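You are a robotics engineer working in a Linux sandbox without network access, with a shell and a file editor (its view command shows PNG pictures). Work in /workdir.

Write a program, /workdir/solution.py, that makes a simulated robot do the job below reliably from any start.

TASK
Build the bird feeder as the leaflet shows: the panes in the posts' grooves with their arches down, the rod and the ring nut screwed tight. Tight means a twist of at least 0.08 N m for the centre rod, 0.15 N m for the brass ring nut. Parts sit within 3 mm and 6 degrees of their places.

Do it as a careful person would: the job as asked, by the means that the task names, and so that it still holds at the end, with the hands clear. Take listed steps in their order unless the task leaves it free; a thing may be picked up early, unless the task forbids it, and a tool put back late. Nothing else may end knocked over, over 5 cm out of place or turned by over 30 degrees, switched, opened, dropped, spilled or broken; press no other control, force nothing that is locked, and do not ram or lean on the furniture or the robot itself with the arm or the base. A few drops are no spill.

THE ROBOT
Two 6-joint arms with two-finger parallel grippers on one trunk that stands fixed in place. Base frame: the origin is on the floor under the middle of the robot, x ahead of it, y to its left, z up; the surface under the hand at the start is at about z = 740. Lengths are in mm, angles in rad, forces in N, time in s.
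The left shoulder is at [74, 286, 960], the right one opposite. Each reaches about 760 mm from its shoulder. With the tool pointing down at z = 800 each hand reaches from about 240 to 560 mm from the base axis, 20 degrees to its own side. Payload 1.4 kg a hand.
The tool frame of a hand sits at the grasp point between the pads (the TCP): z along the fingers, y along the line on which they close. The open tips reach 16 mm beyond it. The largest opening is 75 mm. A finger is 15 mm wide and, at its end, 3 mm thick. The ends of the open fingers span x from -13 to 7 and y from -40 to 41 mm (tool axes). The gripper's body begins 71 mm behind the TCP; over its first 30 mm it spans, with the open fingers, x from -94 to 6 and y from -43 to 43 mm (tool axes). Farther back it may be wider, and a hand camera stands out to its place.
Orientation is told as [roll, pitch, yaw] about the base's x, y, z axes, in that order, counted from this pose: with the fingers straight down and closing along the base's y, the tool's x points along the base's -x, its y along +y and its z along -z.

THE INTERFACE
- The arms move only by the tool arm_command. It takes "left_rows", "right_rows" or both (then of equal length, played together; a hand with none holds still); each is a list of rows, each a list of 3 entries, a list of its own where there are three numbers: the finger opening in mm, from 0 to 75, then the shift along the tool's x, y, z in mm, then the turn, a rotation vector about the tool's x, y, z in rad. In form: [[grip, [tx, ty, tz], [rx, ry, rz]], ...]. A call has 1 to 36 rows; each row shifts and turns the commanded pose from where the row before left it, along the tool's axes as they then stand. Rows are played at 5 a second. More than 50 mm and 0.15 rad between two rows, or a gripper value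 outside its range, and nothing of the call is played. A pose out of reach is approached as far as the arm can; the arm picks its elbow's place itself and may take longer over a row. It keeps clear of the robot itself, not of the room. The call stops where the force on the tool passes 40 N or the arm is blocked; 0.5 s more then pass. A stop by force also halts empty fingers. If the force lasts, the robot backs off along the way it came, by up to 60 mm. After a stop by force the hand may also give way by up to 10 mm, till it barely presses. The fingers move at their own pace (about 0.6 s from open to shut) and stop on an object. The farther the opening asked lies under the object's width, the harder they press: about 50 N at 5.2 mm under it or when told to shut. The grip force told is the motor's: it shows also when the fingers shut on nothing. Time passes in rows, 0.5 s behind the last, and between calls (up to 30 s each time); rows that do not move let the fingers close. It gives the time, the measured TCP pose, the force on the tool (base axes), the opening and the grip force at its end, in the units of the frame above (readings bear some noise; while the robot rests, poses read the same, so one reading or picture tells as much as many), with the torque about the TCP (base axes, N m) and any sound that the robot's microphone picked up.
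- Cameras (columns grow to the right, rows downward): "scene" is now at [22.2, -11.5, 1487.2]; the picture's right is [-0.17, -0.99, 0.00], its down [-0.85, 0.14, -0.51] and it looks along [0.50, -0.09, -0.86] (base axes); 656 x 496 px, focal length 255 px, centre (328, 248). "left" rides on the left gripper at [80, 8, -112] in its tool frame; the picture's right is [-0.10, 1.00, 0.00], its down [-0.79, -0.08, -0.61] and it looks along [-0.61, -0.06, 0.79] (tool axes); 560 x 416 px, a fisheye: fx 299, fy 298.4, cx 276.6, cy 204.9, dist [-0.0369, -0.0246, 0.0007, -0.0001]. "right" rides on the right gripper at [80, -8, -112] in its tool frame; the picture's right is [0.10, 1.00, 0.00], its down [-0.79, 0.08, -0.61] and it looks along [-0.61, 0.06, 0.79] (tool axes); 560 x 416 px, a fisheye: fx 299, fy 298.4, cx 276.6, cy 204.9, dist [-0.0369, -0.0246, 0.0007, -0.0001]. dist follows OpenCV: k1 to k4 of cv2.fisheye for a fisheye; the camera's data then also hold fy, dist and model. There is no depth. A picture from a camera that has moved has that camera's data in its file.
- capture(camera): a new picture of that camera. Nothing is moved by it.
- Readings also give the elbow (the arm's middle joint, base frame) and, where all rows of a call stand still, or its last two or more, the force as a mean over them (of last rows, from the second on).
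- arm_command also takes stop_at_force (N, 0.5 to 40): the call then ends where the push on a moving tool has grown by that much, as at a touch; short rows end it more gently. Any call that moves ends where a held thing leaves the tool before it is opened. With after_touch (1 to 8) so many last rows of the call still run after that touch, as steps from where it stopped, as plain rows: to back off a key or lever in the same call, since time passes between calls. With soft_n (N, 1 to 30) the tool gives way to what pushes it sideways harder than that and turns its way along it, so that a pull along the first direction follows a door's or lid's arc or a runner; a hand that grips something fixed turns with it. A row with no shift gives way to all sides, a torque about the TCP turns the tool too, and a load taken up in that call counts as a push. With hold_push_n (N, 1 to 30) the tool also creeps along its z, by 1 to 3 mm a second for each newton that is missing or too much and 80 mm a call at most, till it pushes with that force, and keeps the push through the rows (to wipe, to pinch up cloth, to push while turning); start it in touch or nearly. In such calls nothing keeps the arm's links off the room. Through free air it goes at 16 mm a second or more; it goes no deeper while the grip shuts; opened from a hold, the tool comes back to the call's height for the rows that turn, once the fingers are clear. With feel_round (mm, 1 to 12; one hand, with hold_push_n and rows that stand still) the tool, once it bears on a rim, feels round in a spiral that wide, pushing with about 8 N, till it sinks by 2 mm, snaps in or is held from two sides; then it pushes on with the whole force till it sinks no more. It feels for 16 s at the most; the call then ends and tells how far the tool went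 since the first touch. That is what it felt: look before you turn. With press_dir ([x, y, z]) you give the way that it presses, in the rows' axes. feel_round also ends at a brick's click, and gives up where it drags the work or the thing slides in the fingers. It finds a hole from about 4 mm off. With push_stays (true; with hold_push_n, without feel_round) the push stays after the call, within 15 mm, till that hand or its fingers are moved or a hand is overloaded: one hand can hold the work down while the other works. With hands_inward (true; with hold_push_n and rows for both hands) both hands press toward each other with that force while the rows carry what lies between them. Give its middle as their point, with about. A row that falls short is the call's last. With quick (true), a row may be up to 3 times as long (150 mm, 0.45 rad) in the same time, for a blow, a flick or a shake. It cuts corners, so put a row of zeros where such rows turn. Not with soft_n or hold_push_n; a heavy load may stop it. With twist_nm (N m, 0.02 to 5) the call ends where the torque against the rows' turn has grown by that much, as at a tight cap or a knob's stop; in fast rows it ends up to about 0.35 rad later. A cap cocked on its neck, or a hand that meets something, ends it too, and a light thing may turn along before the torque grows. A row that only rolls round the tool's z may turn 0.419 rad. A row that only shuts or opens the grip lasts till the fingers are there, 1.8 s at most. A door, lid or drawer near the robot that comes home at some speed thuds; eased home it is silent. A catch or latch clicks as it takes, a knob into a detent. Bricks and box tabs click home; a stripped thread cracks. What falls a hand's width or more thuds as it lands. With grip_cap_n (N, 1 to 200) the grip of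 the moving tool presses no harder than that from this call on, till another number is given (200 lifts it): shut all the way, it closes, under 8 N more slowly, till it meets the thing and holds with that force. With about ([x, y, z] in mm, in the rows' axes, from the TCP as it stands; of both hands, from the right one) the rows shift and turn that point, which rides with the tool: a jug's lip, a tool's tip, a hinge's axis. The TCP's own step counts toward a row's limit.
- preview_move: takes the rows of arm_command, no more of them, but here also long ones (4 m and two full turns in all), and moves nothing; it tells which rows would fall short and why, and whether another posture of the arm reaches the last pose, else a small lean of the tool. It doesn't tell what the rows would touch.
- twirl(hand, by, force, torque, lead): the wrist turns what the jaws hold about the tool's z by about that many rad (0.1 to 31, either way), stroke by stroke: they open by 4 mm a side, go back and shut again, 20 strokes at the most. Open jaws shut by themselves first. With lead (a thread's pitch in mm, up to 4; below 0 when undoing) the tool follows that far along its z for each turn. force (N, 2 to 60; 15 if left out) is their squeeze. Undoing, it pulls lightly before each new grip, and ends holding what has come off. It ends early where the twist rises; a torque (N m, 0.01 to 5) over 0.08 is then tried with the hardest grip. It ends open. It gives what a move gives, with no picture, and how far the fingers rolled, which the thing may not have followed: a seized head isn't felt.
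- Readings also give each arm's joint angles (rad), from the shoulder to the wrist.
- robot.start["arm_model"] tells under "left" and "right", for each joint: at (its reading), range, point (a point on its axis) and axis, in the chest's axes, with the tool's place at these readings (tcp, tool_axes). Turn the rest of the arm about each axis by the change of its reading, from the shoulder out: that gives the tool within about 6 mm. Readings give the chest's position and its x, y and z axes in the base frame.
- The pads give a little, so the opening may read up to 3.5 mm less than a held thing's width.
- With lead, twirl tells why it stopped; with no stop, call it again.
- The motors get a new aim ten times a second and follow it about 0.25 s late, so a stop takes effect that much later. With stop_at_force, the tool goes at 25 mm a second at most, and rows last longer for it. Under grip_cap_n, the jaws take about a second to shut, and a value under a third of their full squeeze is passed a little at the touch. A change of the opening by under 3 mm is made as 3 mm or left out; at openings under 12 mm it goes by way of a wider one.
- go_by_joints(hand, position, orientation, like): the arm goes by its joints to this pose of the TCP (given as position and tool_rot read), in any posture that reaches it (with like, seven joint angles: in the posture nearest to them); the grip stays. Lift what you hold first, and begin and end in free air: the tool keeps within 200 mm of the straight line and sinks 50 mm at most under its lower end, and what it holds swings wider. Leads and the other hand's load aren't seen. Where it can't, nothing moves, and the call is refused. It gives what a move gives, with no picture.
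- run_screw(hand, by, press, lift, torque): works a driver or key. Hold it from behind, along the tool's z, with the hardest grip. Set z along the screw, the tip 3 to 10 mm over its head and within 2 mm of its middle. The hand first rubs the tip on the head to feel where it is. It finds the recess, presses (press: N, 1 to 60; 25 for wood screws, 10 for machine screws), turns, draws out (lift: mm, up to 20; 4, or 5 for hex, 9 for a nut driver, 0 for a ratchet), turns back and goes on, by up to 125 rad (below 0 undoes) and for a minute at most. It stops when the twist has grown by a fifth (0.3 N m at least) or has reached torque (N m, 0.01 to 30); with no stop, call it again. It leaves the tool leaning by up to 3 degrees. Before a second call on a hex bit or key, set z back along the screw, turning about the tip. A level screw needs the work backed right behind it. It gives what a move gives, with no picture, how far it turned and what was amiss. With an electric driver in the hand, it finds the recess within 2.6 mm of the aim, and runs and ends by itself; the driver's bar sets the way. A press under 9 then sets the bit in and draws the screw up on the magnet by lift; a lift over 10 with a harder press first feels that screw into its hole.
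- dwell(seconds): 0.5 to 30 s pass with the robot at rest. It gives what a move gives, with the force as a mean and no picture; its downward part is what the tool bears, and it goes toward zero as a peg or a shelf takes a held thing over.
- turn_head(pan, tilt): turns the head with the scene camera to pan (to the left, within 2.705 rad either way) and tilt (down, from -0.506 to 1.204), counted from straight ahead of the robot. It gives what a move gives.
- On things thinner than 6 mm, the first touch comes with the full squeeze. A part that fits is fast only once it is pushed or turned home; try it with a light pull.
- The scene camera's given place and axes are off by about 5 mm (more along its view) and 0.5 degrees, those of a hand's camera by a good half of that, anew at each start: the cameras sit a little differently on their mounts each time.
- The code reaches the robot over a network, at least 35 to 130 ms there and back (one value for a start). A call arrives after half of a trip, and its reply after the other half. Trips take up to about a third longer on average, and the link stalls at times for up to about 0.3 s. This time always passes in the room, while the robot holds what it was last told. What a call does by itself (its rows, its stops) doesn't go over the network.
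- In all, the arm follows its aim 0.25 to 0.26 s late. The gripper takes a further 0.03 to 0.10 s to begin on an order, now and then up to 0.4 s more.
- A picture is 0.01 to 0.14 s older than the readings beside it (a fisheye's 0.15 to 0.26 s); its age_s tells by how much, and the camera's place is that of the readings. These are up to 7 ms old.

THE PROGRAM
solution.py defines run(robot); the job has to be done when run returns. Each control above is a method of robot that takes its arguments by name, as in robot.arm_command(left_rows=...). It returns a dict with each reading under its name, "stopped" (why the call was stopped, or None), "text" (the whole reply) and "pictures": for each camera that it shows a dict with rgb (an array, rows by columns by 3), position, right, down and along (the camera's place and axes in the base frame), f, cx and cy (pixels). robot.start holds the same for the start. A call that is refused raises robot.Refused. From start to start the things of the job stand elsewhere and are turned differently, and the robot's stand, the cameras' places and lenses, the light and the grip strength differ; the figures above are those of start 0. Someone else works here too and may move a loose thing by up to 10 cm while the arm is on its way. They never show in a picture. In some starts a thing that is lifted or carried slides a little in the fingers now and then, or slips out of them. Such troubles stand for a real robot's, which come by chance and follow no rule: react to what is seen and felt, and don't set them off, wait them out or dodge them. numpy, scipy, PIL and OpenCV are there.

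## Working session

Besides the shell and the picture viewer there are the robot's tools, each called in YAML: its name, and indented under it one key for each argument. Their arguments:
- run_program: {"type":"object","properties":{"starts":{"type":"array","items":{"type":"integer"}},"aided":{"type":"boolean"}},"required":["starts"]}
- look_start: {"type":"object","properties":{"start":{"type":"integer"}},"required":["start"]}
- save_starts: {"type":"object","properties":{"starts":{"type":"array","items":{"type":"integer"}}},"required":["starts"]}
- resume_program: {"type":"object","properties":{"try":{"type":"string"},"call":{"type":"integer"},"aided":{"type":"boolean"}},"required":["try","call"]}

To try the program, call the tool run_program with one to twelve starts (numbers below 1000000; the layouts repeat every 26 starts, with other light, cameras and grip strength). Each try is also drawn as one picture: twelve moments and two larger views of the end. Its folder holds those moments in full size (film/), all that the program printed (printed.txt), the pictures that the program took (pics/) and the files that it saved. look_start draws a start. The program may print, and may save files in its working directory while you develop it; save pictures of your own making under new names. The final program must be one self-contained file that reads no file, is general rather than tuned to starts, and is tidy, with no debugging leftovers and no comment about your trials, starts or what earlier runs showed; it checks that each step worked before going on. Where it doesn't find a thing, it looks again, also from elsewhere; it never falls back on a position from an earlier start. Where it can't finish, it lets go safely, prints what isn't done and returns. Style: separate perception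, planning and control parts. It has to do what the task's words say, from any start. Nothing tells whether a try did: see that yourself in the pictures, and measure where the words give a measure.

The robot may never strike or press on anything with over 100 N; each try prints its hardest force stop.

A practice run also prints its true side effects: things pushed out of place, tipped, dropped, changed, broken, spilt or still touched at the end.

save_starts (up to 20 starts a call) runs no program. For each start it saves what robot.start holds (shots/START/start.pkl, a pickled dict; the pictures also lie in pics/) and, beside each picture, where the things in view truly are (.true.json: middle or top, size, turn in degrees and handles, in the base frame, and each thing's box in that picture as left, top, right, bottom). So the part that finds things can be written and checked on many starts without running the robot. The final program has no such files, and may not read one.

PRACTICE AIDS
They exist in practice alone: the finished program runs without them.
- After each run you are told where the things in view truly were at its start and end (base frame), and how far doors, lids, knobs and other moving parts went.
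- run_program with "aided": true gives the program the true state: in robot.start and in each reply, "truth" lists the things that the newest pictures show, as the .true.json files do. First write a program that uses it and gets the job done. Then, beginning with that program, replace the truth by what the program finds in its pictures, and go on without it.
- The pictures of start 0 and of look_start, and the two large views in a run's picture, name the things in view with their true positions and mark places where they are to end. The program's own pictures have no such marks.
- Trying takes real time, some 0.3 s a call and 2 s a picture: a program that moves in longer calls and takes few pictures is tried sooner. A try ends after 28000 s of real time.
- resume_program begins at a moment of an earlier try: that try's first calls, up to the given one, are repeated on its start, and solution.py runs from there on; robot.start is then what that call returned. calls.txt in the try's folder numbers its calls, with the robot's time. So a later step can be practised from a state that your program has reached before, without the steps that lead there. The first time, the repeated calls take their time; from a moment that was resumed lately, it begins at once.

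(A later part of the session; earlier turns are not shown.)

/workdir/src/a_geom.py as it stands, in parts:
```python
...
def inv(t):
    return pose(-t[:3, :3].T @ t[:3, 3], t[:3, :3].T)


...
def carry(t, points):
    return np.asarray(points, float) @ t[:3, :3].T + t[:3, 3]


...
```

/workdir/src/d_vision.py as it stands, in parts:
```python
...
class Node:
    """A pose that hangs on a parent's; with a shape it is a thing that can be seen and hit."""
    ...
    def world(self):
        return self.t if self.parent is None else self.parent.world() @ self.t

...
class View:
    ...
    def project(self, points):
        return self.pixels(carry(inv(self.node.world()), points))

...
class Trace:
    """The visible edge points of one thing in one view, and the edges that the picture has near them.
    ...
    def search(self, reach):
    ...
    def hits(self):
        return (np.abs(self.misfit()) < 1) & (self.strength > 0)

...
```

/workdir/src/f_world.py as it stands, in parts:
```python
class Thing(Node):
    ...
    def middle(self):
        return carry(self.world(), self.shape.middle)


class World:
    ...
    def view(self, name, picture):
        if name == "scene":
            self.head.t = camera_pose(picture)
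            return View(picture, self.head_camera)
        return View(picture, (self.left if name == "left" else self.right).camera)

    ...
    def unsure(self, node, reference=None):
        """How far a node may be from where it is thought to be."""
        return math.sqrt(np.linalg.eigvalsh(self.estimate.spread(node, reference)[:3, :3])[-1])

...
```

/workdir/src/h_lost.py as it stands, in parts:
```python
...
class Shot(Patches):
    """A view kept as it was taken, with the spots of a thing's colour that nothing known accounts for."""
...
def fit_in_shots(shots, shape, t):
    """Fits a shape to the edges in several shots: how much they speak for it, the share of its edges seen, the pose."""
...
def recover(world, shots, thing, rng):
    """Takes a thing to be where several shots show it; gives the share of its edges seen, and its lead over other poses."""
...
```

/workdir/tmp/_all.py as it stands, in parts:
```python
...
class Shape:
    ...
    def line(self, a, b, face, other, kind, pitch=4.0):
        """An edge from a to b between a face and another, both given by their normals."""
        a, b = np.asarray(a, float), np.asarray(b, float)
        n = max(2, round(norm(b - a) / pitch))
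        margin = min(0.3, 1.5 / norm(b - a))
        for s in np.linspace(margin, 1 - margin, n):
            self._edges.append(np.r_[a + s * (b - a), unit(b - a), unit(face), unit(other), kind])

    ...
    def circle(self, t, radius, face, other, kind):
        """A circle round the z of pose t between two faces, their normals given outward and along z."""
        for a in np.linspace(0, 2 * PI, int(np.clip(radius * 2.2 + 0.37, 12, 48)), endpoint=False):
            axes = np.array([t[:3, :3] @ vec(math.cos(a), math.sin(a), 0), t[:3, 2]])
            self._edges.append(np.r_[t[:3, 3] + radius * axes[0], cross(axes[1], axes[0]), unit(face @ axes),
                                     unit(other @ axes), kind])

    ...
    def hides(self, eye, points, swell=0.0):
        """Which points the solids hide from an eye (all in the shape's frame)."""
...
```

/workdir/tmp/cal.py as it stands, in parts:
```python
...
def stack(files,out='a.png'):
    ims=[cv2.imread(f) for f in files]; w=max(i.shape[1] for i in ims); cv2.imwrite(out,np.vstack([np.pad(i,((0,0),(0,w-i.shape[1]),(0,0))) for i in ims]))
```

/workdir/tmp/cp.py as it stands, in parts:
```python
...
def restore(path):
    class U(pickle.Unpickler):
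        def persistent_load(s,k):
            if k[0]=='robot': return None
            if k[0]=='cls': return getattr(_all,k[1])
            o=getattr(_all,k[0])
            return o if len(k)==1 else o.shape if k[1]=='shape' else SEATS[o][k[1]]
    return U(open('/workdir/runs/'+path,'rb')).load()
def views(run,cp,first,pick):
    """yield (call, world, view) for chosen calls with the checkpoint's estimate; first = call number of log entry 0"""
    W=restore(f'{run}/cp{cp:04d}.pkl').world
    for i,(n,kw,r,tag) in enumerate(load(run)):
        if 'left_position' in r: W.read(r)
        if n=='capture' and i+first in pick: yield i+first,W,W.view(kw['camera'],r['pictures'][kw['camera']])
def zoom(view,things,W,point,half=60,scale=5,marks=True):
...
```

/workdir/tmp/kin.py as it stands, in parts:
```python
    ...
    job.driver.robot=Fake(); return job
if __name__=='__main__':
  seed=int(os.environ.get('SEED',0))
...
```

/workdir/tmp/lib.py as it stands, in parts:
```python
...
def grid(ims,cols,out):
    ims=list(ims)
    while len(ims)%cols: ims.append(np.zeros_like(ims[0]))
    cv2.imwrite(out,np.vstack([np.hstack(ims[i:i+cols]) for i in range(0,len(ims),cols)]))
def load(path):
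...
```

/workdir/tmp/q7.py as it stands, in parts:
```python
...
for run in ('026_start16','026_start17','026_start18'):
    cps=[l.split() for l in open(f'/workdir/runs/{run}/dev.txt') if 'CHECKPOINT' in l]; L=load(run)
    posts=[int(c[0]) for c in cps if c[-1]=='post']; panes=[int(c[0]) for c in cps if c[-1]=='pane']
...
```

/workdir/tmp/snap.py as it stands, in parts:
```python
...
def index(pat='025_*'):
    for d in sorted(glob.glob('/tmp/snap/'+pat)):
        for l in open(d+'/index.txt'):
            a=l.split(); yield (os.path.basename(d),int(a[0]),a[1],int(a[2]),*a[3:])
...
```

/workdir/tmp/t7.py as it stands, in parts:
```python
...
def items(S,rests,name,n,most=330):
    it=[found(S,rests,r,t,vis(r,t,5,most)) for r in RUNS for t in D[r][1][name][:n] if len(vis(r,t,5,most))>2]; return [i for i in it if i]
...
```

run_program:
  starts: [1,2,3,4,5,6]

```text
start 1: the program ran to its end; ended at 478 s after 195 calls; force stops 0; side effects: none; picture: runs/027_start1/film.png
truly, at the start (base frame, mm): feeder base middle [413.0, 183.0, 759.0], turned 0.0 degrees; seed cone middle [665.0, -224.0, 759.0], turned -14.0 degrees; grooved post middle [416.0, -166.0, 806.0], turned 90.0 degrees; feeder pane middle [414.0, -264.0, 793.0], turned -90.0 degrees; green perch middle [305.0, -29.0, 745.0], turned -133.0 degrees; grooved post middle [462.0, -166.0, 806.0], turned 90.0 degrees; feeder pane middle [454.0, -264.0, 793.0], turned -90.0 degrees; green perch middle [671.0, -7.0, 745.0], turned 70.0 degrees; grooved post middle [508.0, -166.0, 806.0], turned 90.0 degrees; feeder pane middle [494.0, -264.0, 793.0], turned -90.0 degrees; green perch middle [657.0, 110.0, 745.0], turned -16.0 degrees; grooved post middle [554.0, -166.0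, 806.0], turned 90.0 degrees; feeder pane middle [534.0, -264.0, 793.0], turned -90.0 degrees; green perch middle [344.0, -161.0, 745.0], turned 71.0 degrees; top frame middle [354.0, 378.0, 746.0], turned 70.0 degrees; blue water cup middle [676.0, 174.0, 757.0], turned -79.0 degrees
truly, at the end (base frame, mm): feeder base middle [413.0, 183.0, 759.0], turned 0.0 degrees; seed cone middle [665.0, -224.0, 759.0], turned -14.0 degrees; grooved post middle [346.0, -222.0, 800.0], turned 112.0 degrees; feeder pane middle [320.0, 1.0, 741.0], turned -106.0 degrees; green perch middle [216.0, 161.0, 745.0], turned -124.0 degrees; grooved post middle [431.0, -54.0, 817.0], turned 55.0 degrees; feeder pane middle [293.0, -166.0, 748.0], turned 10.0 degrees; green perch middle [671.0, -7.0, 745.0], turned 70.0 degrees; grooved post middle [508.0, -166.0, 806.0], turned 90.0 degrees; feeder pane middle [494.0, -264.0, 793.0], turned -90.0 degrees; green perch middle [657.0, 110.0, 745.0], turned -16.0 degrees; grooved post middle [554.0, -166.0, 806.0], turned 90.0 degrees; feeder pane middle [534.0, -264.0, 793.0], turned -90.0 degrees; green perch middle [342.0, -161.0, 745.0], turned 74.0 degrees; top frame middle [354.0, 378.0, 746.0], turned 70.0 degrees; blue water cup middle [676.0, 174.0, 757.0], turned -79.0 degrees
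solution.py:1636: RuntimeWarning: overflow encountered in multiply
  self.misses = np.minimum(self.CELL * cv2.distanceTransform(1 - mask, cv2.DIST_L2, 3), self.FAR)
calls 195 sim 478 wait 542 cpu 75

start 2: the program ran to its end; ended at 443 s after 184 calls; force stops 0; side effects: none; picture: runs/027_start2/film.png
truly, at the start (base frame, mm): feeder base middle [487.0, 2.0, 759.0], turned -91.0 degrees; seed cone middle [320.0, -343.0, 759.0], turned -18.0 degrees; grooved post middle [416.0, -316.0, 806.0], turned 90.0 degrees; feeder pane middle [414.0, -414.0, 793.0], turned -90.0 degrees; green perch middle [616.0, -105.0, 745.0], turned 73.0 degrees; grooved post middle [462.0, -316.0, 806.0], turned 90.0 degrees; feeder pane middle [454.0, -414.0, 793.0], turned -90.0 degrees; green perch middle [238.0, -95.0, 745.0], turned 102.0 degrees; grooved post middle [508.0, -316.0, 806.0], turned 90.0 degrees; feeder pane middle [494.0, -414.0, 793.0], turned -90.0 degrees; green perch middle [688.0, -294.0, 745.0], turned -94.0 degrees; grooved post middle [554.0, -316.0, 806.0], turned 90.0 degrees; feeder pane middle [534.0, -414.0, 793.0], turned -90.0 degrees; green perch middle [338.0, -56.0, 745.0], turned -82.0 degrees; top frame middle [382.0, 213.0, 746.0], turned -77.0 degrees; blue water cup middle [545.0, 277.0, 757.0], turned 27.0 degrees
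truly, at the end (base frame, mm): feeder base middle [487.0, 2.0, 759.0], turned -91.0 degrees; seed cone middle [320.0, -343.0, 759.0], turned -18.0 degrees; grooved post middle [349.0, -261.0, 748.0], turned -110.0 degrees; feeder pane middle [379.0, -28.0, 773.0], turned -90.0 degrees; green perch middle [616.0, -105.0, 745.0], turned 73.0 degrees; grooved post middle [444.0, -31.0, 773.0], turned -83.0 degrees; feeder pane middle [245.0, 63.0, 750.0], turned 87.0 degrees; green perch middle [268.0, 105.0, 745.0], turned 78.0 degrees; grooved post middle [508.0, -316.0, 806.0], turned 90.0 degrees; feeder pane middle [494.0, -414.0, 793.0], turned -90.0 degrees; green perch middle [688.0, -294.0, 745.0], turned -94.0 degrees; grooved post middle [554.0, -316.0, 806.0], turned 90.0 degrees; feeder pane middle [534.0, -414.0, 793.0], turned -90.0 degrees; green perch middle [339.0, -56.0, 745.0], turned -82.0 degrees; top frame middle [434.0, 103.0, 785.0], turned -26.0 degrees; blue water cup middle [545.0, 277.0, 757.0], turned 27.0 degrees
solution.py:1636: RuntimeWarning: overflow encountered in multiply
  self.misses = np.minimum(self.CELL * cv2.distanceTransform(1 - mask, cv2.DIST_L2, 3), self.FAR)
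calls 184 sim 443 wait 498 cpu 70

start 3: the program ran to its end; ended at 471 s after 197 calls; force stops 0; side effects: none; picture: runs/027_start3/film.png
truly, at the start (base frame, mm): feeder base middle [515.0, -60.0, 759.0], turned 9.0 degrees; seed cone middle [713.0, -344.0, 759.0], turned -32.0 degrees; grooved post middle [416.0, -366.0, 806.0], turned 90.0 degrees; feeder pane middle [414.0, -464.0, 793.0], turned -90.0 degrees; green perch middle [742.0, -83.0, 745.0], turned -70.0 degrees; grooved post middle [462.0, -366.0, 806.0], turned 90.0 degrees; feeder pane middle [454.0, -464.0, 793.0], turned -90.0 degrees; green perch middle [277.0, -530.0, 745.0], turned 161.0 degrees; grooved post middle [508.0, -366.0, 806.0], turned 90.0 degrees; feeder pane middle [494.0, -464.0, 793.0], turned -90.0 degrees; green perch middle [723.0, -208.0, 745.0], turned 167.0 degrees; grooved post middle [554.0, -366.0, 806.0], turned 90.0 degrees; feeder pane middle [534.0, -464.0, 793.0], turned -90.0 degrees; green perch middle [227.0, -237.0, 745.0], turned 178.0 degrees; top frame middle [362.0, 142.0, 746.0], turned -74.0 degrees; blue water cup middle [306.0, 28.0, 757.0], turned -57.0 degrees
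truly, at the end (base frame, mm): feeder base middle [515.0, -60.0, 759.0], turned 9.0 degrees; seed cone middle [713.0, -344.0, 759.0], turned -32.0 degrees; grooved post middle [576.0, -188.0, 748.0], turned 84.0 degrees; feeder pane middle [231.0, -23.0, 741.0], turned -56.0 degrees; green perch middle [742.0, -83.0, 745.0], turned -70.0 degrees; grooved post middle [485.0, -55.0, 780.0], turned 140.0 degrees; feeder pane middle [229.0, -157.0, 741.0], turned -46.0 degrees; green perch middle [277.0, -530.0, 745.0], turned 161.0 degrees; grooved post middle [508.0, -366.0, 806.0], turned 90.0 degrees; feeder pane middle [494.0, -464.0, 793.0], turned -90.0 degrees; green perch middle [723.0, -208.0, 745.0], turned 167.0 degrees; grooved post middle [554.0, -366.0, 806.0], turned 90.0 degrees; feeder pane middle [534.0, -464.0, 793.0], turned -90.0 degrees; green perch middle [278.0, -209.0, 747.0], turned 140.0 degrees; top frame middle [323.0, 180.0, 746.0], turned -50.0 degrees; blue water cup middle [507.0, 189.0, 757.0], turned 35.0 degrees
solution.py:1636: RuntimeWarning: overflow encountered in multiply
  self.misses = np.minimum(self.CELL * cv2.distanceTransform(1 - mask, cv2.DIST_L2, 3), self.FAR)
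calls 197 sim 471 wait 521 cpu 74

start 4: the program ran to its end; ended at 450 s after 184 calls; force stops 0; side effects: none; picture: runs/027_start4/film.png
truly, at the start (base frame, mm): feeder base middle [490.0, -56.0, 759.0], turned -90.0 degrees; seed cone middle [732.0, -456.0, 759.0], turned 72.0 degrees; grooved post middle [416.0, -366.0, 806.0], turned 90.0 degrees; feeder pane middle [414.0, -464.0, 793.0], turned -90.0 degrees; green perch middle [243.0, -334.0, 745.0], turned 130.0 degrees; grooved post middle [462.0, -366.0, 806.0], turned 90.0 degrees; feeder pane middle [454.0, -464.0, 793.0], turned -90.0 degrees; green perch middle [747.0, -164.0, 745.0], turned 95.0 degrees; grooved post middle [508.0, -366.0, 806.0], turned 90.0 degrees; feeder pane middle [494.0, -464.0, 793.0], turned -90.0 degrees; green perch middle [678.0, -127.0, 745.0], turned -41.0 degrees; grooved post middle [554.0, -366.0, 806.0], turned 90.0 degrees; feeder pane middle [534.0, -464.0, 793.0], turned -90.0 degrees; green perch middle [333.0, -150.0, 745.0], turned -60.0 degrees; top frame middle [388.0, 156.0, 746.0], turned -79.0 degrees; blue water cup middle [608.0, 212.0, 757.0], turned -39.0 degrees
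truly, at the end (base frame, mm): feeder base middle [490.0, -56.0, 759.0], turned -90.0 degrees; seed cone middle [732.0, -456.0, 759.0], turned 72.0 degrees; feeder pane middle [305.0, -283.0, 741.0], turned 16.0 degrees; green perch middle [269.0, 98.0, 745.0], turned 130.0 degrees; grooved post middle [236.0, -233.0, 748.0], turned 91.0 degrees; feeder pane middle [244.0, -159.0, 741.0], turned -42.0 degrees; green perch middle [747.0, -164.0, 745.0], turned 95.0 degrees; grooved post middle [508.0, -366.0, 806.0], turned 90.0 degrees; feeder pane middle [494.0, -464.0, 793.0], turned -90.0 degrees; green perch middle [678.0, -127.0, 745.0], turned -41.0 degrees; grooved post middle [554.0, -366.0, 806.0], turned 90.0 degrees; feeder pane middle [534.0, -464.0, 793.0], turned -90.0 degrees; green perch middle [333.0, -150.0, 745.0], turned -60.0 degrees; top frame middle [379.0, 123.0, 746.0], turned -73.0 degrees; blue water cup middle [608.0, 212.0, 757.0], turned -39.0 degrees; blue water cup middle [632.0, 14.0, 757.0], turned 163.0 degrees
solution.py:1636: RuntimeWarning: overflow encountered in multiply
  self.misses = np.minimum(self.CELL * cv2.distanceTransform(1 - mask, cv2.DIST_L2, 3), self.FAR)
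calls 184 sim 450 wait 530 cpu 70

start 5: the program ran to its end; ended at 426 s after 180 calls; force stops 0; side effects: none; picture: runs/027_start5/film.png
truly, at the start (base frame, mm): feeder base middle [506.0, 40.0, 759.0], turned -90.0 degrees; seed cone middle [590.0, -469.0, 759.0], turned 40.0 degrees; grooved post middle [416.0, -266.0, 806.0], turned 90.0 degrees; feeder pane middle [414.0, -364.0, 793.0], turned -90.0 degrees; green perch middle [679.0, 44.0, 745.0], turned -109.0 degrees; grooved post middle [462.0, -266.0, 806.0], turned 90.0 degrees; feeder pane middle [454.0, -364.0, 793.0], turned -90.0 degrees; green perch middle [292.0, -356.0, 745.0], turned -36.0 degrees; grooved post middle [508.0, -266.0, 806.0], turned 90.0 degrees; feeder pane middle [494.0, -364.0, 793.0], turned -90.0 degrees; green perch middle [687.0, -278.0, 745.0], turned -50.0 degrees; grooved post middle [554.0, -266.0, 806.0], turned 90.0 degrees; feeder pane middle [534.0, -364.0, 793.0], turned -90.0 degrees; green perch middle [277.0, -140.0, 745.0], turned 4.0 degrees; top frame middle [327.0, 256.0, 746.0], turned -28.0 degrees; blue water cup middle [476.0, 295.0, 757.0], turned 99.0 degrees
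truly, at the end (base frame, mm): feeder base middle [511.0, 106.0, 759.0], turned -91.0 degrees; seed cone middle [590.0, -469.0, 759.0], turned 40.0 degrees; grooved post middle [445.0, -74.0, 800.0], turned 116.0 degrees; feeder pane middle [254.0, -386.0, 753.0], turned 146.0 degrees; green perch middle [679.0, 44.0, 745.0], turned -109.0 degrees; grooved post middle [462.0, -266.0, 806.0], turned 90.0 degrees; feeder pane middle [381.0, -208.0, 754.0], turned -49.0 degrees; green perch middle [261.0, -398.0, 745.0], turned -28.0 degrees; grooved post middle [508.0, -266.0, 806.0], turned 90.0 degrees; feeder pane middle [494.0, -364.0, 793.0], turned -90.0 degrees; green perch middle [687.0, -278.0, 745.0], turned -50.0 degrees; grooved post middle [554.0, -266.0, 806.0], turned 90.0 degrees; feeder pane middle [534.0, -364.0, 793.0], turned -90.0 degrees; green perch middle [363.0, -51.0, 745.0], turned -45.0 degrees; top frame middle [327.0, 256.0, 746.0], turned -28.0 degrees; blue water cup middle [476.0, 295.0, 757.0], turned 99.0 degrees
solution.py:1636: RuntimeWarning: overflow encountered in multiply
  self.misses = np.minimum(self.CELL * cv2.distanceTransform(1 - mask, cv2.DIST_L2, 3), self.FAR)
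calls 180 sim 426 wait 493 cpu 63

start 6: the program ran to its end; ended at 400 s after 163 calls; force stops 0; side effects: none; picture: runs/027_start6/film.png
truly, at the start (base frame, mm): feeder base middle [493.0, 31.0, 759.0], turned 154.0 degrees; seed cone middle [626.0, -489.0, 759.0], turned 82.0 degrees; grooved post middle [416.0, -266.0, 806.0], turned 90.0 degrees; feeder pane middle [414.0, -364.0, 793.0], turned -90.0 degrees; green perch middle [722.0, -244.0, 745.0], turned 14.0 degrees; grooved post middle [462.0, -266.0, 806.0], turned 90.0 degrees; feeder pane middle [454.0, -364.0, 793.0], turned -90.0 degrees; green perch middle [290.0, -347.0, 745.0], turned -143.0 degrees; grooved post middle [508.0, -266.0, 806.0], turned 90.0 degrees; feeder pane middle [494.0, -364.0, 793.0], turned -90.0 degrees; green perch middle [229.0, -143.0, 745.0], turned 143.0 degrees; grooved post middle [554.0, -266.0, 806.0], turned 90.0 degrees; feeder pane middle [534.0, -364.0, 793.0], turned -90.0 degrees; green perch middle [724.0, -169.0, 745.0], turned -125.0 degrees; top frame middle [252.0, 158.0, 746.0], turned -23.0 degrees; blue water cup middle [437.0, 302.0, 757.0], turned -110.0 degrees
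truly, at the end (base frame, mm): feeder base middle [493.0, 31.0, 759.0], turned 154.0 degrees; seed cone middle [626.0, -489.0, 759.0], turned 82.0 degrees; grooved post middle [464.0, -195.0, 765.0], turned -171.0 degrees; feeder pane middle [335.0, 54.0, 764.0], turned -116.0 degrees; green perch middle [722.0, -244.0, 745.0], turned 14.0 degrees; grooved post middle [362.0, -210.0, 758.0], turned -73.0 degrees; feeder pane middle [657.0, -142.0, 741.0], turned 59.0 degrees; green perch middle [290.0, -347.0, 745.0], turned -143.0 degrees; grooved post middle [508.0, -266.0, 806.0], turned 90.0 degrees; feeder pane middle [494.0, -364.0, 793.0], turned -90.0 degrees; green perch middle [381.0, -77.0, 753.0], turned 142.0 degrees; grooved post middle [554.0, -266.0, 806.0], turned 90.0 degrees; feeder pane middle [534.0, -364.0, 793.0], turned -90.0 degrees; green perch middle [725.0, -170.0, 745.0], turned -124.0 degrees; top frame middle [252.0, 158.0, 746.0], turned -23.0 degrees; blue water cup middle [476.0, 136.0, 796.0], turned -99.0 degrees
calls 163 sim 400 wait 464 cpu 59
```

```bash
cd /workdir; for s in 1 2 3 4 5 6; do echo "== $s"; grep "DROP\|RECOVER\|SKIP" runs/027_start$s/dev.txt | sed -E 's/^ *([0-9]+) +[0-9.]+ +/\1 /; s/ +/ /g; s/\[ /[/g; s/\.( |\])/\1/g; s/RECOVER/R/' | awk '/DROP|SKIP/{printf "\n%s",$0; next}{$1="";printf " |%s",$0}'; echo; done
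```

```text
== 1

33 DROP washer [448 270 782] | R 0.2 [448 270 782] [0 0.01 1 ] [-76, -78, -79, -88] 2.1 | R 0.8 [447 271 784] [-0.01 -0.01 -1 ] [127, 122, -69, -86] 2.9
55 DROP perch [281 104 784] | R 0.85 [212 164 744] [-0.01 1 0.06] [148, 91, -2, -79] 1.2 | R 0.84 [212 163 745] [-0 1 0.07] [275, 179, -16, -72] 1.6
76 DROP roof [422 241 821] | R 0.59 [422 227 807] [-0.32 0.02 0.95] [135, 90, 25, 3] 2.6 | R 0.75 [420 237 770] [-0 0.28 -0.96] [323, 146, -12, -21] 4.3
96 DROP pane [418 -13 804] | R 0.88 [317 4 742] [-0.01 -1 -0.01] [215, 137, 27, 26] 1.9 | R 0.84 [318 4 742] [-0.01 -1 0 ] [347, 219] 1.8
115 DROP pane [306 -34 792] | R 0.74 [291 -165 748] [0.16 0.99 -0.01] [146, 144, 85, 85] 2.3 | R 0.7 [291 -165 748] [-0.16 -0.99 -0.01] [235, 234, 130, 129] 3.5
134 DROP post [344 -222 795] | R 0.91 [344 -220 799] [-0.01 0 -1 ] [257, 255, 227, 219] 3.1 | R 0.56 [344 -220 800] [0.01 -0 1 ] [111, 104, 104, 92] 7.3
155 SKIP the left arm stopped: stopped in row 7 (left hand): the held thing left the tool; the commanded pose is now the measured one
165 DROP post [427 -52 814] | R 0.89 [429 -52 817] [-0 0.01 1 ] [241, 240, 237, 234] 2.8 | R 0.9 [429 -52 817] [-0.01 0.01 1 ] [419, 419, 359, 358] 3.7
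184 DROP rod [410 46 832] | R 0.33 [410 46 832] [-0.01 -0.05 1 ] [-109, -109, -112, -115] 2.6 | R 0.72 [411 46 847] [0 0 1] [124, 61, 51, -30] 3.6
== 2

33 DROP perch [277 112 779] | R 0.73 [276 112 748] [0 -0.98 -0.22] [140, 64, 31, 26] 2.0 | R 0.7 [274 112 747] [-0.01 1 -0.02] [222, 54, 44, -146] 2.6
53 DROP post [470 -246 815] | R 0.76 [353 -258 748] [-1 -0.05 -0.01] [171, 168, 151, 149] 3.4 | R 0.8 [352 -258 748] [-0.05 -1 -0 ] [322, 318, 279, 270] 4.0
72 DROP pane [427 -22 811] | R 0.83 [384 -24 774] [-0.02 0.9 -0.44] [242, 160, -57, -77] 2.2 | R 0.81 [384 -23 774] [0.02 -0.9 -0.44] [373, 230, -105, -115] 3.2
91 DROP pane [381 -32 833] | R 0.85 [250 68 751] [-0.04 -0.98 0.17] [171, 96, 43, 37] 2.1 | R 0.84 [251 66 752] [-0.04 -0.98 0.17] [333, 191, -13, -16] 2.4
111 DROP post [453 -95 828] | R 0.79 [449 -28 771] [-0.98 0.22 0.01] [135, 134, 126, 126] 2.1 | R 0.76 [447 -28 773] [-1 0.01 0 ] [226, 223, 219, 213] 4.1
130 DROP rod [346 -119 829] | R 0.57 [448 -479 820] [0.29 0.83 0.47] [-27, -47, -52, -53] 2.6 | R 0.52 [570 -611 747] [0.88 0.48 0 ] [-21, -25, -29, -34] 4.0
154 DROP cup [262 165 763] | R 0.29 [262 165 763] [0.01 -0.02 1 ] [16, 10, 6, -1] 0.6 | R 0.73 [223 293 759] [0.02 -0.01 1 ] [156, 111] 0.8
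173 DROP frame [436 103 784] | R 0.86 [436 105 785] [0 0 1] [337, 84, 77, 73] 3.5 | R 0.86 [436 105 785] [-0 -0 1] [504, 504, 307, 198] 4.4
== 3

34 DROP washer [493 -13 768] | R 0.65 [492 -14 770] [0.05 0.01 1 ] [55, 47, 29, 24] 2.4 | R 0.69 [491 -14 770] [-0.03 -0.01 1 ] [137, 127] 3.1
54 DROP pane [279 14 787] | R 0.81 [226 -22 743] [0.02 1 0 ] [151, 151, 144, 82] 2.2 | R 0.77 [226 -23 743] [0 -1 0.01] [272, 140, 30, -6] 2.0
75 SKIP the left arm stopped: stopped in row 10 (left hand): the held thing left the tool; the commanded pose is now the measured one
85 DROP post [508 -223 814] | R 0.85 [571 -185 749] [-0.99 -0.17 -0 ] [196, 193, 167, 167] 3.7 | R 0.89 [571 -184 748] [-0.01 -1 0 ] [336, 334, 332, 330] 4.8
104 DROP post [407 -69 836] | R 0.71 [478 -49 780] [0.99 -0.04 -0.13] [175, 173, 163, 160] 2.5 | R 0.71 [477 -49 780] [0.02 0.99 0.14] [290, 273, 247, 239] 5.5
124 DROP frame [318 182 743] | R 0.59 [314 182 751] [-0.01 0.01 1 ] [132, 132, 122, 93] 2.3 | R 0.6 [315 183 748] [0 0.01 1 ] [222, 221, 219, 207] 4.5
144 DROP pane [265 -120 788] | R 0.79 [224 -155 743] [-0.02 -1 0.01] [225, 219, 218, 127] 2.0 | R 0.69 [224 -155 743] [-0.01 -1 0.02] [274, 148, -125, -152] 2.4
165 DROP perch [281 -194 746] | R 0.84 [272 -207 747] [-0.03 -1 0.02] [208, 208, 159, 110] 2.6 | R 0.82 [273 -207 747] [0.04 1 0.04] [301, 134, 118, -181] 2.4
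186 DROP roof [406 25 818] | R 0.19 [406 25 818] [0.02 0.01 1 ] [-82, -89, -95, -116] 2.1 | R 0.85 [418 38 807] [0.02 0.07 1 ] [443, -91, -93, -122] 4.1
== 4

34 DROP rod [470 -173 869] | R 0.51 [470 -166 880] [0.11 0.02 0.99] [-20, -28, -43, -49] 2.6 | R 0.72 [469 -169 871] [0 0.01 1 ] [104, 80, 39, 38] 3.0
53 DROP post [411 -11 834] | R 0.8 [482 -5 774] [-0.13 0.99 0.01] [208, 201, 195, 195] 3.6 | R 0.83 [483 -4 773] [-0.03 1 0 ] [357, 350, 249, 138] 2.9
73 DROP frame [443 67 788] | R 0.89 [382 88 772] [0.44 -0 0.9 ] [386, 384, 165, 161] 2.3 | R 0.89 [382 88 772] [0 0.44 0.9 ] [642, 641, 641, 631] 2.8
93 DROP pane [313 -157 798] | R 0.77 [300 -282 742] [0 1 -0.02] [161, 160, 159, 158] 2.2 | R 0.75 [300 -281 742] [0 1 -0] [276, 161, 30, 5] 2.8
114 DROP perch [298 98 788] | R 0.67 [266 100 746] [0 -1 0.1] [147, 97, -86, -94] 1.4 | R 0.72 [266 99 746] [-0.01 1 0.08] [249, 141, -77, -112] 2.1
133 DROP post [297 -225 798] | R 0.81 [232 -230 750] [-0.15 -0.99 0 ] [181, 181, 166, 81] 4.3 | R 0.76 [232 -229 749] [0.01 -1 0 ] [303, 299, 254, 247] 4.9
152 DROP pane [281 -131 785] | R 0.79 [240 -157 742] [-0.01 -1 0.01] [192, 191, 106, 105] 1.8 | R 0.76 [240 -157 743] [0 1 0.01] [301, 172, -102, -164] 2.3
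173 DROP roof [405 38 832] | R 0.86 [413 19 809] [-0.05 0.02 1 ] [300, 207, 40, -16] 2.3 | R 0.87 [413 20 809] [-0.06 0.01 1 ] [502, 364, 361, -84] 3.4
== 5

33 DROP nut [299 94 750] | R 0.6 [297 93 754] [0.16 0.99 0.02] [121, 16, 12, 1] 2.0 | R 0.63 [297 94 754] [0.17 0.99 0 ] [193, -6, -43, -68] 3.5
53 DROP pane [290 -232 785] | R 0 [290 -232 785] [-0.01 -0.03 1 ] [] 0.0 | R 0.41 [245 -400 754] [-0.01 -0.96 -0.26] [-24, -34, -63, -63] 2.3
72 DROP pane [430 -164 804] | R 0.64 [381 -212 755] [-0.13 -0.98 -0.15] [142, 132, 52, 50] 2.1 | R 0.7 [381 -212 754] [0.13 0.98 -0.16] [265, 134, -76, -113] 2.1
93 DROP cup [461 -129 771] | R 0.28 [461 -129 771] [-0 0.01 1 ] [-26, -40] 0.5 | R 0.25 [461 -129 771] [-0 0.01 1 ] [-92, -122] 1.5
112 DROP post [450 -79 796] | R 0.8 [446 -79 800] [0 -0.02 1 ] [179, 174, 139, 136] 3.7 | R 0.87 [446 -78 800] [0 -0.02 1 ] [378, 373, 333, 326] 6.7
131 DROP rod [264 -60 829]
134 SKIP the right arm stopped: out of reach
135 SKIP the right arm stopped: out of reach
147 DROP washer [404 -125 760] | R 0.12 [404 -125 760] [0.03 0.03 1 ] [-74, -76, -76, -78] 2.2 | R 0.0 [404 -125 760] [0.03 0.03 1 ] [-127, -128, -128, -131] 3.4
169 DROP perch [428 -2 781] | R 0.72 [365 -54 749] [0.01 -0.93 -0.37] [144, 137, 54, -77] 1.9 | R 0.73 [366 -54 750] [0 -0.92 -0.39] [216, 136, 136, 17] 3.1
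== 6

32 DROP perch [418 -38 780] | R 0.72 [419 -37 789] [0.02 0.93 -0.36] [154, 135, 131, 10] 1.4 | R 0.73 [419 -37 788] [0.01 0.95 -0.33] [253, 221, 221, -51] 2.2
56 DROP cup [476 135 796] | R 0.76 [476 134 796] [0.01 0.01 1 ] [142, 97, -81, -83] 1.0 | R 0.34 [476 134 796] [0.01 0.01 1 ] [-39, -130, -151, -172] 3.4
76 DROP post [403 -173 816] | R 0.84 [402 -174 817] [-0.01 -0.01 1 ] [249, 244, 243, 235] 3.0 | R 0.87 [402 -174 817] [-0.01 -0.01 -1 ] [403, 400, 357, 346] 3.4
95 DROP pane [430 -27 839] | R 0.83 [335 53 764] [-0.01 -0.88 -0.47] [228, 153, 70, 34] 2.0 | R 0.89 [335 53 764] [-0 -0.89 -0.47] [441, 279, 74, 0] 2.3
114 DROP post [448 -179 816] | R 0.77 [362 -212 758] [0.98 0.05 0.18] [155, 152, 136, 129] 2.0 | R 0.78 [361 -212 758] [0.98 0.04 0.18] [291, 288, 256, 255] 2.8
133 DROP rod [440 -141 847] | R 0.79 [438 -141 852] [-0.01 -0 1 ] [92, 53, 49, 38] 2.1 | R 0.83 [438 -141 849] [0 0 1] [212, 208, 97, 95] 4.1
152 DROP pane [452 -52 838] | R 0.86 [655 -146 743] [0.02 1 0.01] [223, 219, 109, 69] 2.2 | R 0.9 [655 -146 743] [0.02 1 0.01] [405, 405, 399, 224] 3.1
```

```bash
cd /workdir/tmp; cat > lost.py <<'E'
from cp import *
import functools
@functools.lru_cache(2)
def logof(run): return load(run)
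def drops(run):
    out=[]
    for l in open(f'/workdir/runs/{run}/dev.txt'):
        w=l.split()
        if 'DROP' in w: out.append((run,int(w[0]),w[w.index('DROP')+1],[]))
        if 'CHECKPOINT shot' in l and out: out[-1][3].append(int(w[0]))
    return out
def shots_of(d,count=9):
    run,n,name,cps=d; L=logof(run); shots=[]; 
    for c in cps[:count]:
        job=restore(f'{run}/cp{c:04d}.pkl'); W=job.world
        for t in W.things: t.shape=t.kind.shape
        _,kw,r,_=L[c]; v=W.view(kw['camera'],r['pictures'][kw['camera']])
        shots.append(Shot(W,v,job.lost))
    return job,shots
def show(shots,shape,t,half=110,scale=1.4,masks=True):
    ims=[]
    for s in shots:
        im=s.view.rgb[...,::-1].copy()
        if masks:
            seen=cv2.resize(s.seen.astype(np.uint8),tuple(s.view.size),interpolation=cv2.INTER_NEAREST)>0; im[~seen]*=.55
        im=cv2.resize(im.astype(np.uint8),None,fx=scale,fy=scale,interpolation=cv2.INTER_CUBIC)
        if masks:
            for u in s.spots: im[int(u[1]*scale),int(u[0]*scale)]=(255,0,255)
        d=Node(t,None,shape); tr=Trace(s.view,d,s.blinds+[d]); tr.search(2)
        for u,o in zip(tr.pixels,tr.hits()): cv2.circle(im,tuple(np.rint(((u+.5)*scale-.5)*16).astype(int)),12,(0,255,0) if o else (0,0,255),-1,cv2.LINE_AA,4)
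        if half:
            c=np.clip(np.rint(s.view.project(carry(t,shape.middle))-half).astype(int),0,s.view.size-2*half); c=(c*scale).astype(int); w=int(2*half*scale)-1
            im=im[c[1]:c[1]+w,c[0]:c[0]+w]
        else: im=cv2.resize(im,(308,229),interpolation=cv2.INTER_AREA)
        ims.append(np.ascontiguousarray(im[::-1,::-1]))
    return ims
if __name__=='__main__':
    rows=[]; half=int(os.environ.get('HALF',110))
    for a in sys.argv[1:]:
        run,n=a.split('/'); d=[x for x in drops(run) if x[1]==int(n)][0]
        job,shots=shots_of(d); th=job.lost
        r=recover(job.world,shots,th,job.rng); print(a,th.name,r[0],th.middle().round())
        ims=show(shots,th.shape,th.world(),half,154/half if half else 1.); cv2.putText(ims[0],a[4:],(3,14),0,.5,(255,255,255),1)
        rows+=(ims+[ims[0]*0]*5)[:5]
    grid(rows,5,'o.png')
E
sed -i 's/self.misses = np.minimum(self.CELL \* cv2.distanceTransform(1 - mask, cv2.DIST_L2, 3), self.FAR)/self.misses = self.CELL * np.minimum(cv2.distanceTransform(1 - mask, cv2.DIST_L2, 3), self.FAR \/ self.CELL)/' ../src/h_lost.py
HALF=0 python3 lost.py 027_start1/33 027_start2/130 027_start5/53 027_start5/93 027_start5/147
```

```text
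027_start1/33 washer 0.7951219512195122 [447. 271. 784.]
027_start2/130 rod 0.5203252032520326 [ 570. -611.  747.]
027_start5/53 pane 0.4125560538116592 [ 245. -400.  754.]
027_start5/93 cup 0.2508038585209003 [ 461. -129.  771.]
027_start5/147 washer 0.0 [ 404. -125.  760.]
```

View /workdir/tmp/o.png

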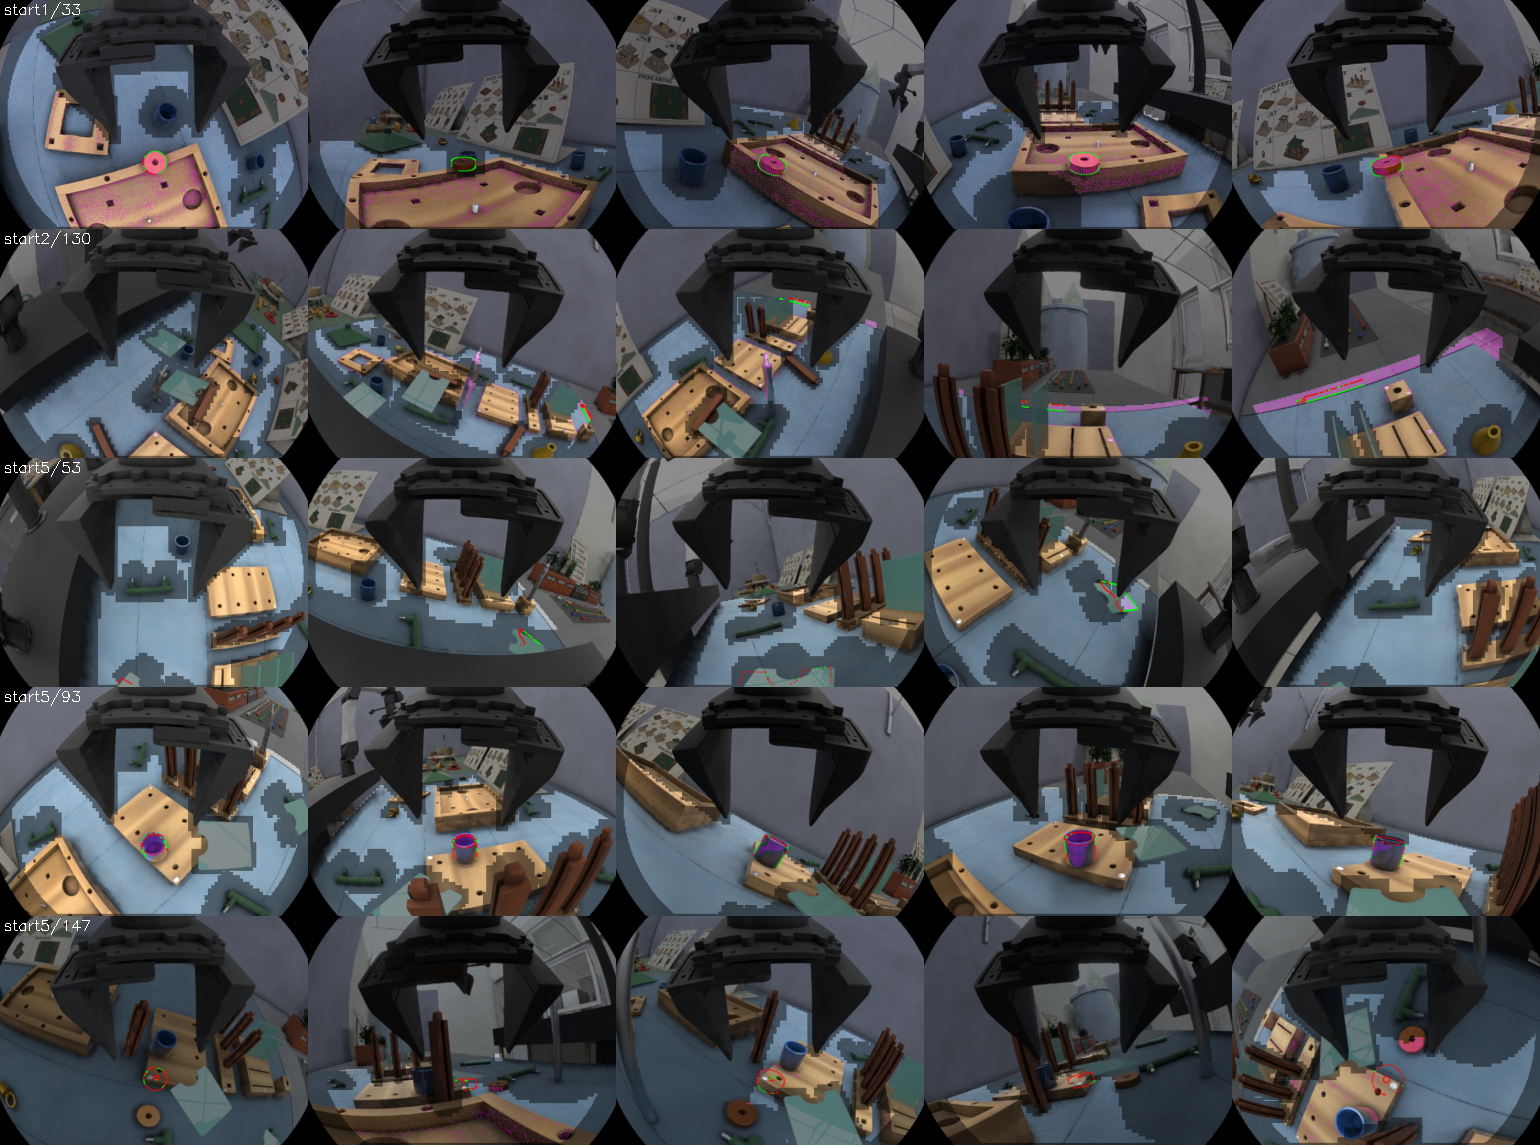

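```bash
cd /workdir/tmp; cat > r2.py <<'E'
from lost import *
import collections
S=collections.defaultdict(list); rng=np.random.default_rng(0)
def cover(s,node,sw):
    b=inv(node.world()); P=s.points.reshape(-1,3); c=s.view.project(carry(node.world(),node.shape.corners)); m=np.zeros(s.seen.shape,bool)
    lo=np.clip(c.min(0)//2-8,0,None).astype(int); hi=np.clip(c.max(0)//2+8,0,None).astype(int); sub=s.points[lo[1]:hi[1],lo[0]:hi[0]]
    if sub.size: m[lo[1]:hi[1],lo[0]:hi[0]]=node.shape.hides(carry(b,s.eye),carry(b,sub.reshape(-1,3)),sw).reshape(sub.shape[:2])
    return m
for st in range(1,7):
    for d in drops(f'027_start{st}'):
        if len(d[3])<5: continue
        job,shots=shots_of(d); W=job.world; th=job.lost
        if W.unsure(th)>6: share=recover(W,shots,th,rng)[0]
        m,share,t=fit_in_shots(shots,th.shape,th.world())
        if share<.6: continue
        me=Node(t,None,th.shape)
        for s in shots:
            T=np.stack([s.hue,s.saturation,s.light],-1)
            inner=cv2.erode(cover(s,me,0).astype(np.uint8),np.ones((3,3)))>0; outer=cv2.dilate(cover(s,me,2).astype(np.uint8),np.ones((5,5)))>0
            wood=np.any([cover(s,o,0) for o in W.things if o.shape.colour=='wood' and o is not th],0)
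            woodw=cv2.dilate(wood.astype(np.uint8),np.ones((7,7)))>0
            def add(k,m,n): 
                x=T[m&s.seen]; S[k].append(x[rng.permutation(len(x))[:n]])
            add(th.name+'/w',inner&wood,300); add(th.name+'/t',inner&~woodw,300); add('wood',wood&~outer,100); add('table',~woodw&~outer&(s.points[...,0]>180)&(s.points[...,0]<800)&(s.points[...,1]>W.sides[0]+20),100)
pickle.dump({k:np.vstack(v) for k,v in S.items()},open('col.pkl','wb'))
E
time python3 r2.py; cat > r3.py <<'E'
import pickle,numpy as np,cv2
S=pickle.load(open('col.pkl','rb')); ims=[]
for name in 'post pane perch roof cup washer nut rod'.split():
    for mode in (0,1):
        im=np.full((300,380,3),255,np.uint8)
        def xy(x): return np.c_[(x[:,0]+270)/360*380, 299-(x[:,1]*230 if mode==0 else (x[:,2]+2.2)*90)].astype(int)
        for h in range(-270,90,30): cv2.line(im,(int((h+270)/360*380),0),(int((h+270)/360*380),300),(225,225,225)); cv2.putText(im,str(h),(int((h+270)/360*380)-12,296),0,.27,(0,0,0))
        for v in (np.arange(0,1.3,.2) if mode==0 else np.arange(-2,1.1,.5)):
            y=xy(np.array([[0,v,v]]))[0,1]; cv2.line(im,(0,y),(380,y),(225,225,225)); cv2.putText(im,'%.1f'%v,(355,y),0,.3,(0,0,0))
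        for k,c in (('wood',(120,190,220)),('table',(200,170,150)),(name+'/w',(0,0,220)),(name+'/t',(0,120,0))):
            x=S.get(k,np.zeros((0,3))); x=x[np.random.permutation(len(x))[:8000 if '/' not in k else 1500]]; p=np.clip(xy(x),0,(379,299)); im[p[:,1],p[:,0]]=c
        cv2.putText(im,name+(' sat' if mode==0 else ' light'),(5,14),0,.5,(0,0,0)); ims.append(im)
cv2.imwrite('o.png',np.vstack([np.hstack(ims[i:i+4]) for i in range(0,16,4)]))
E
python3 r3.py
```

```text
real	0m49.861s
user	0m52.284s
sys	0m1.627s
```

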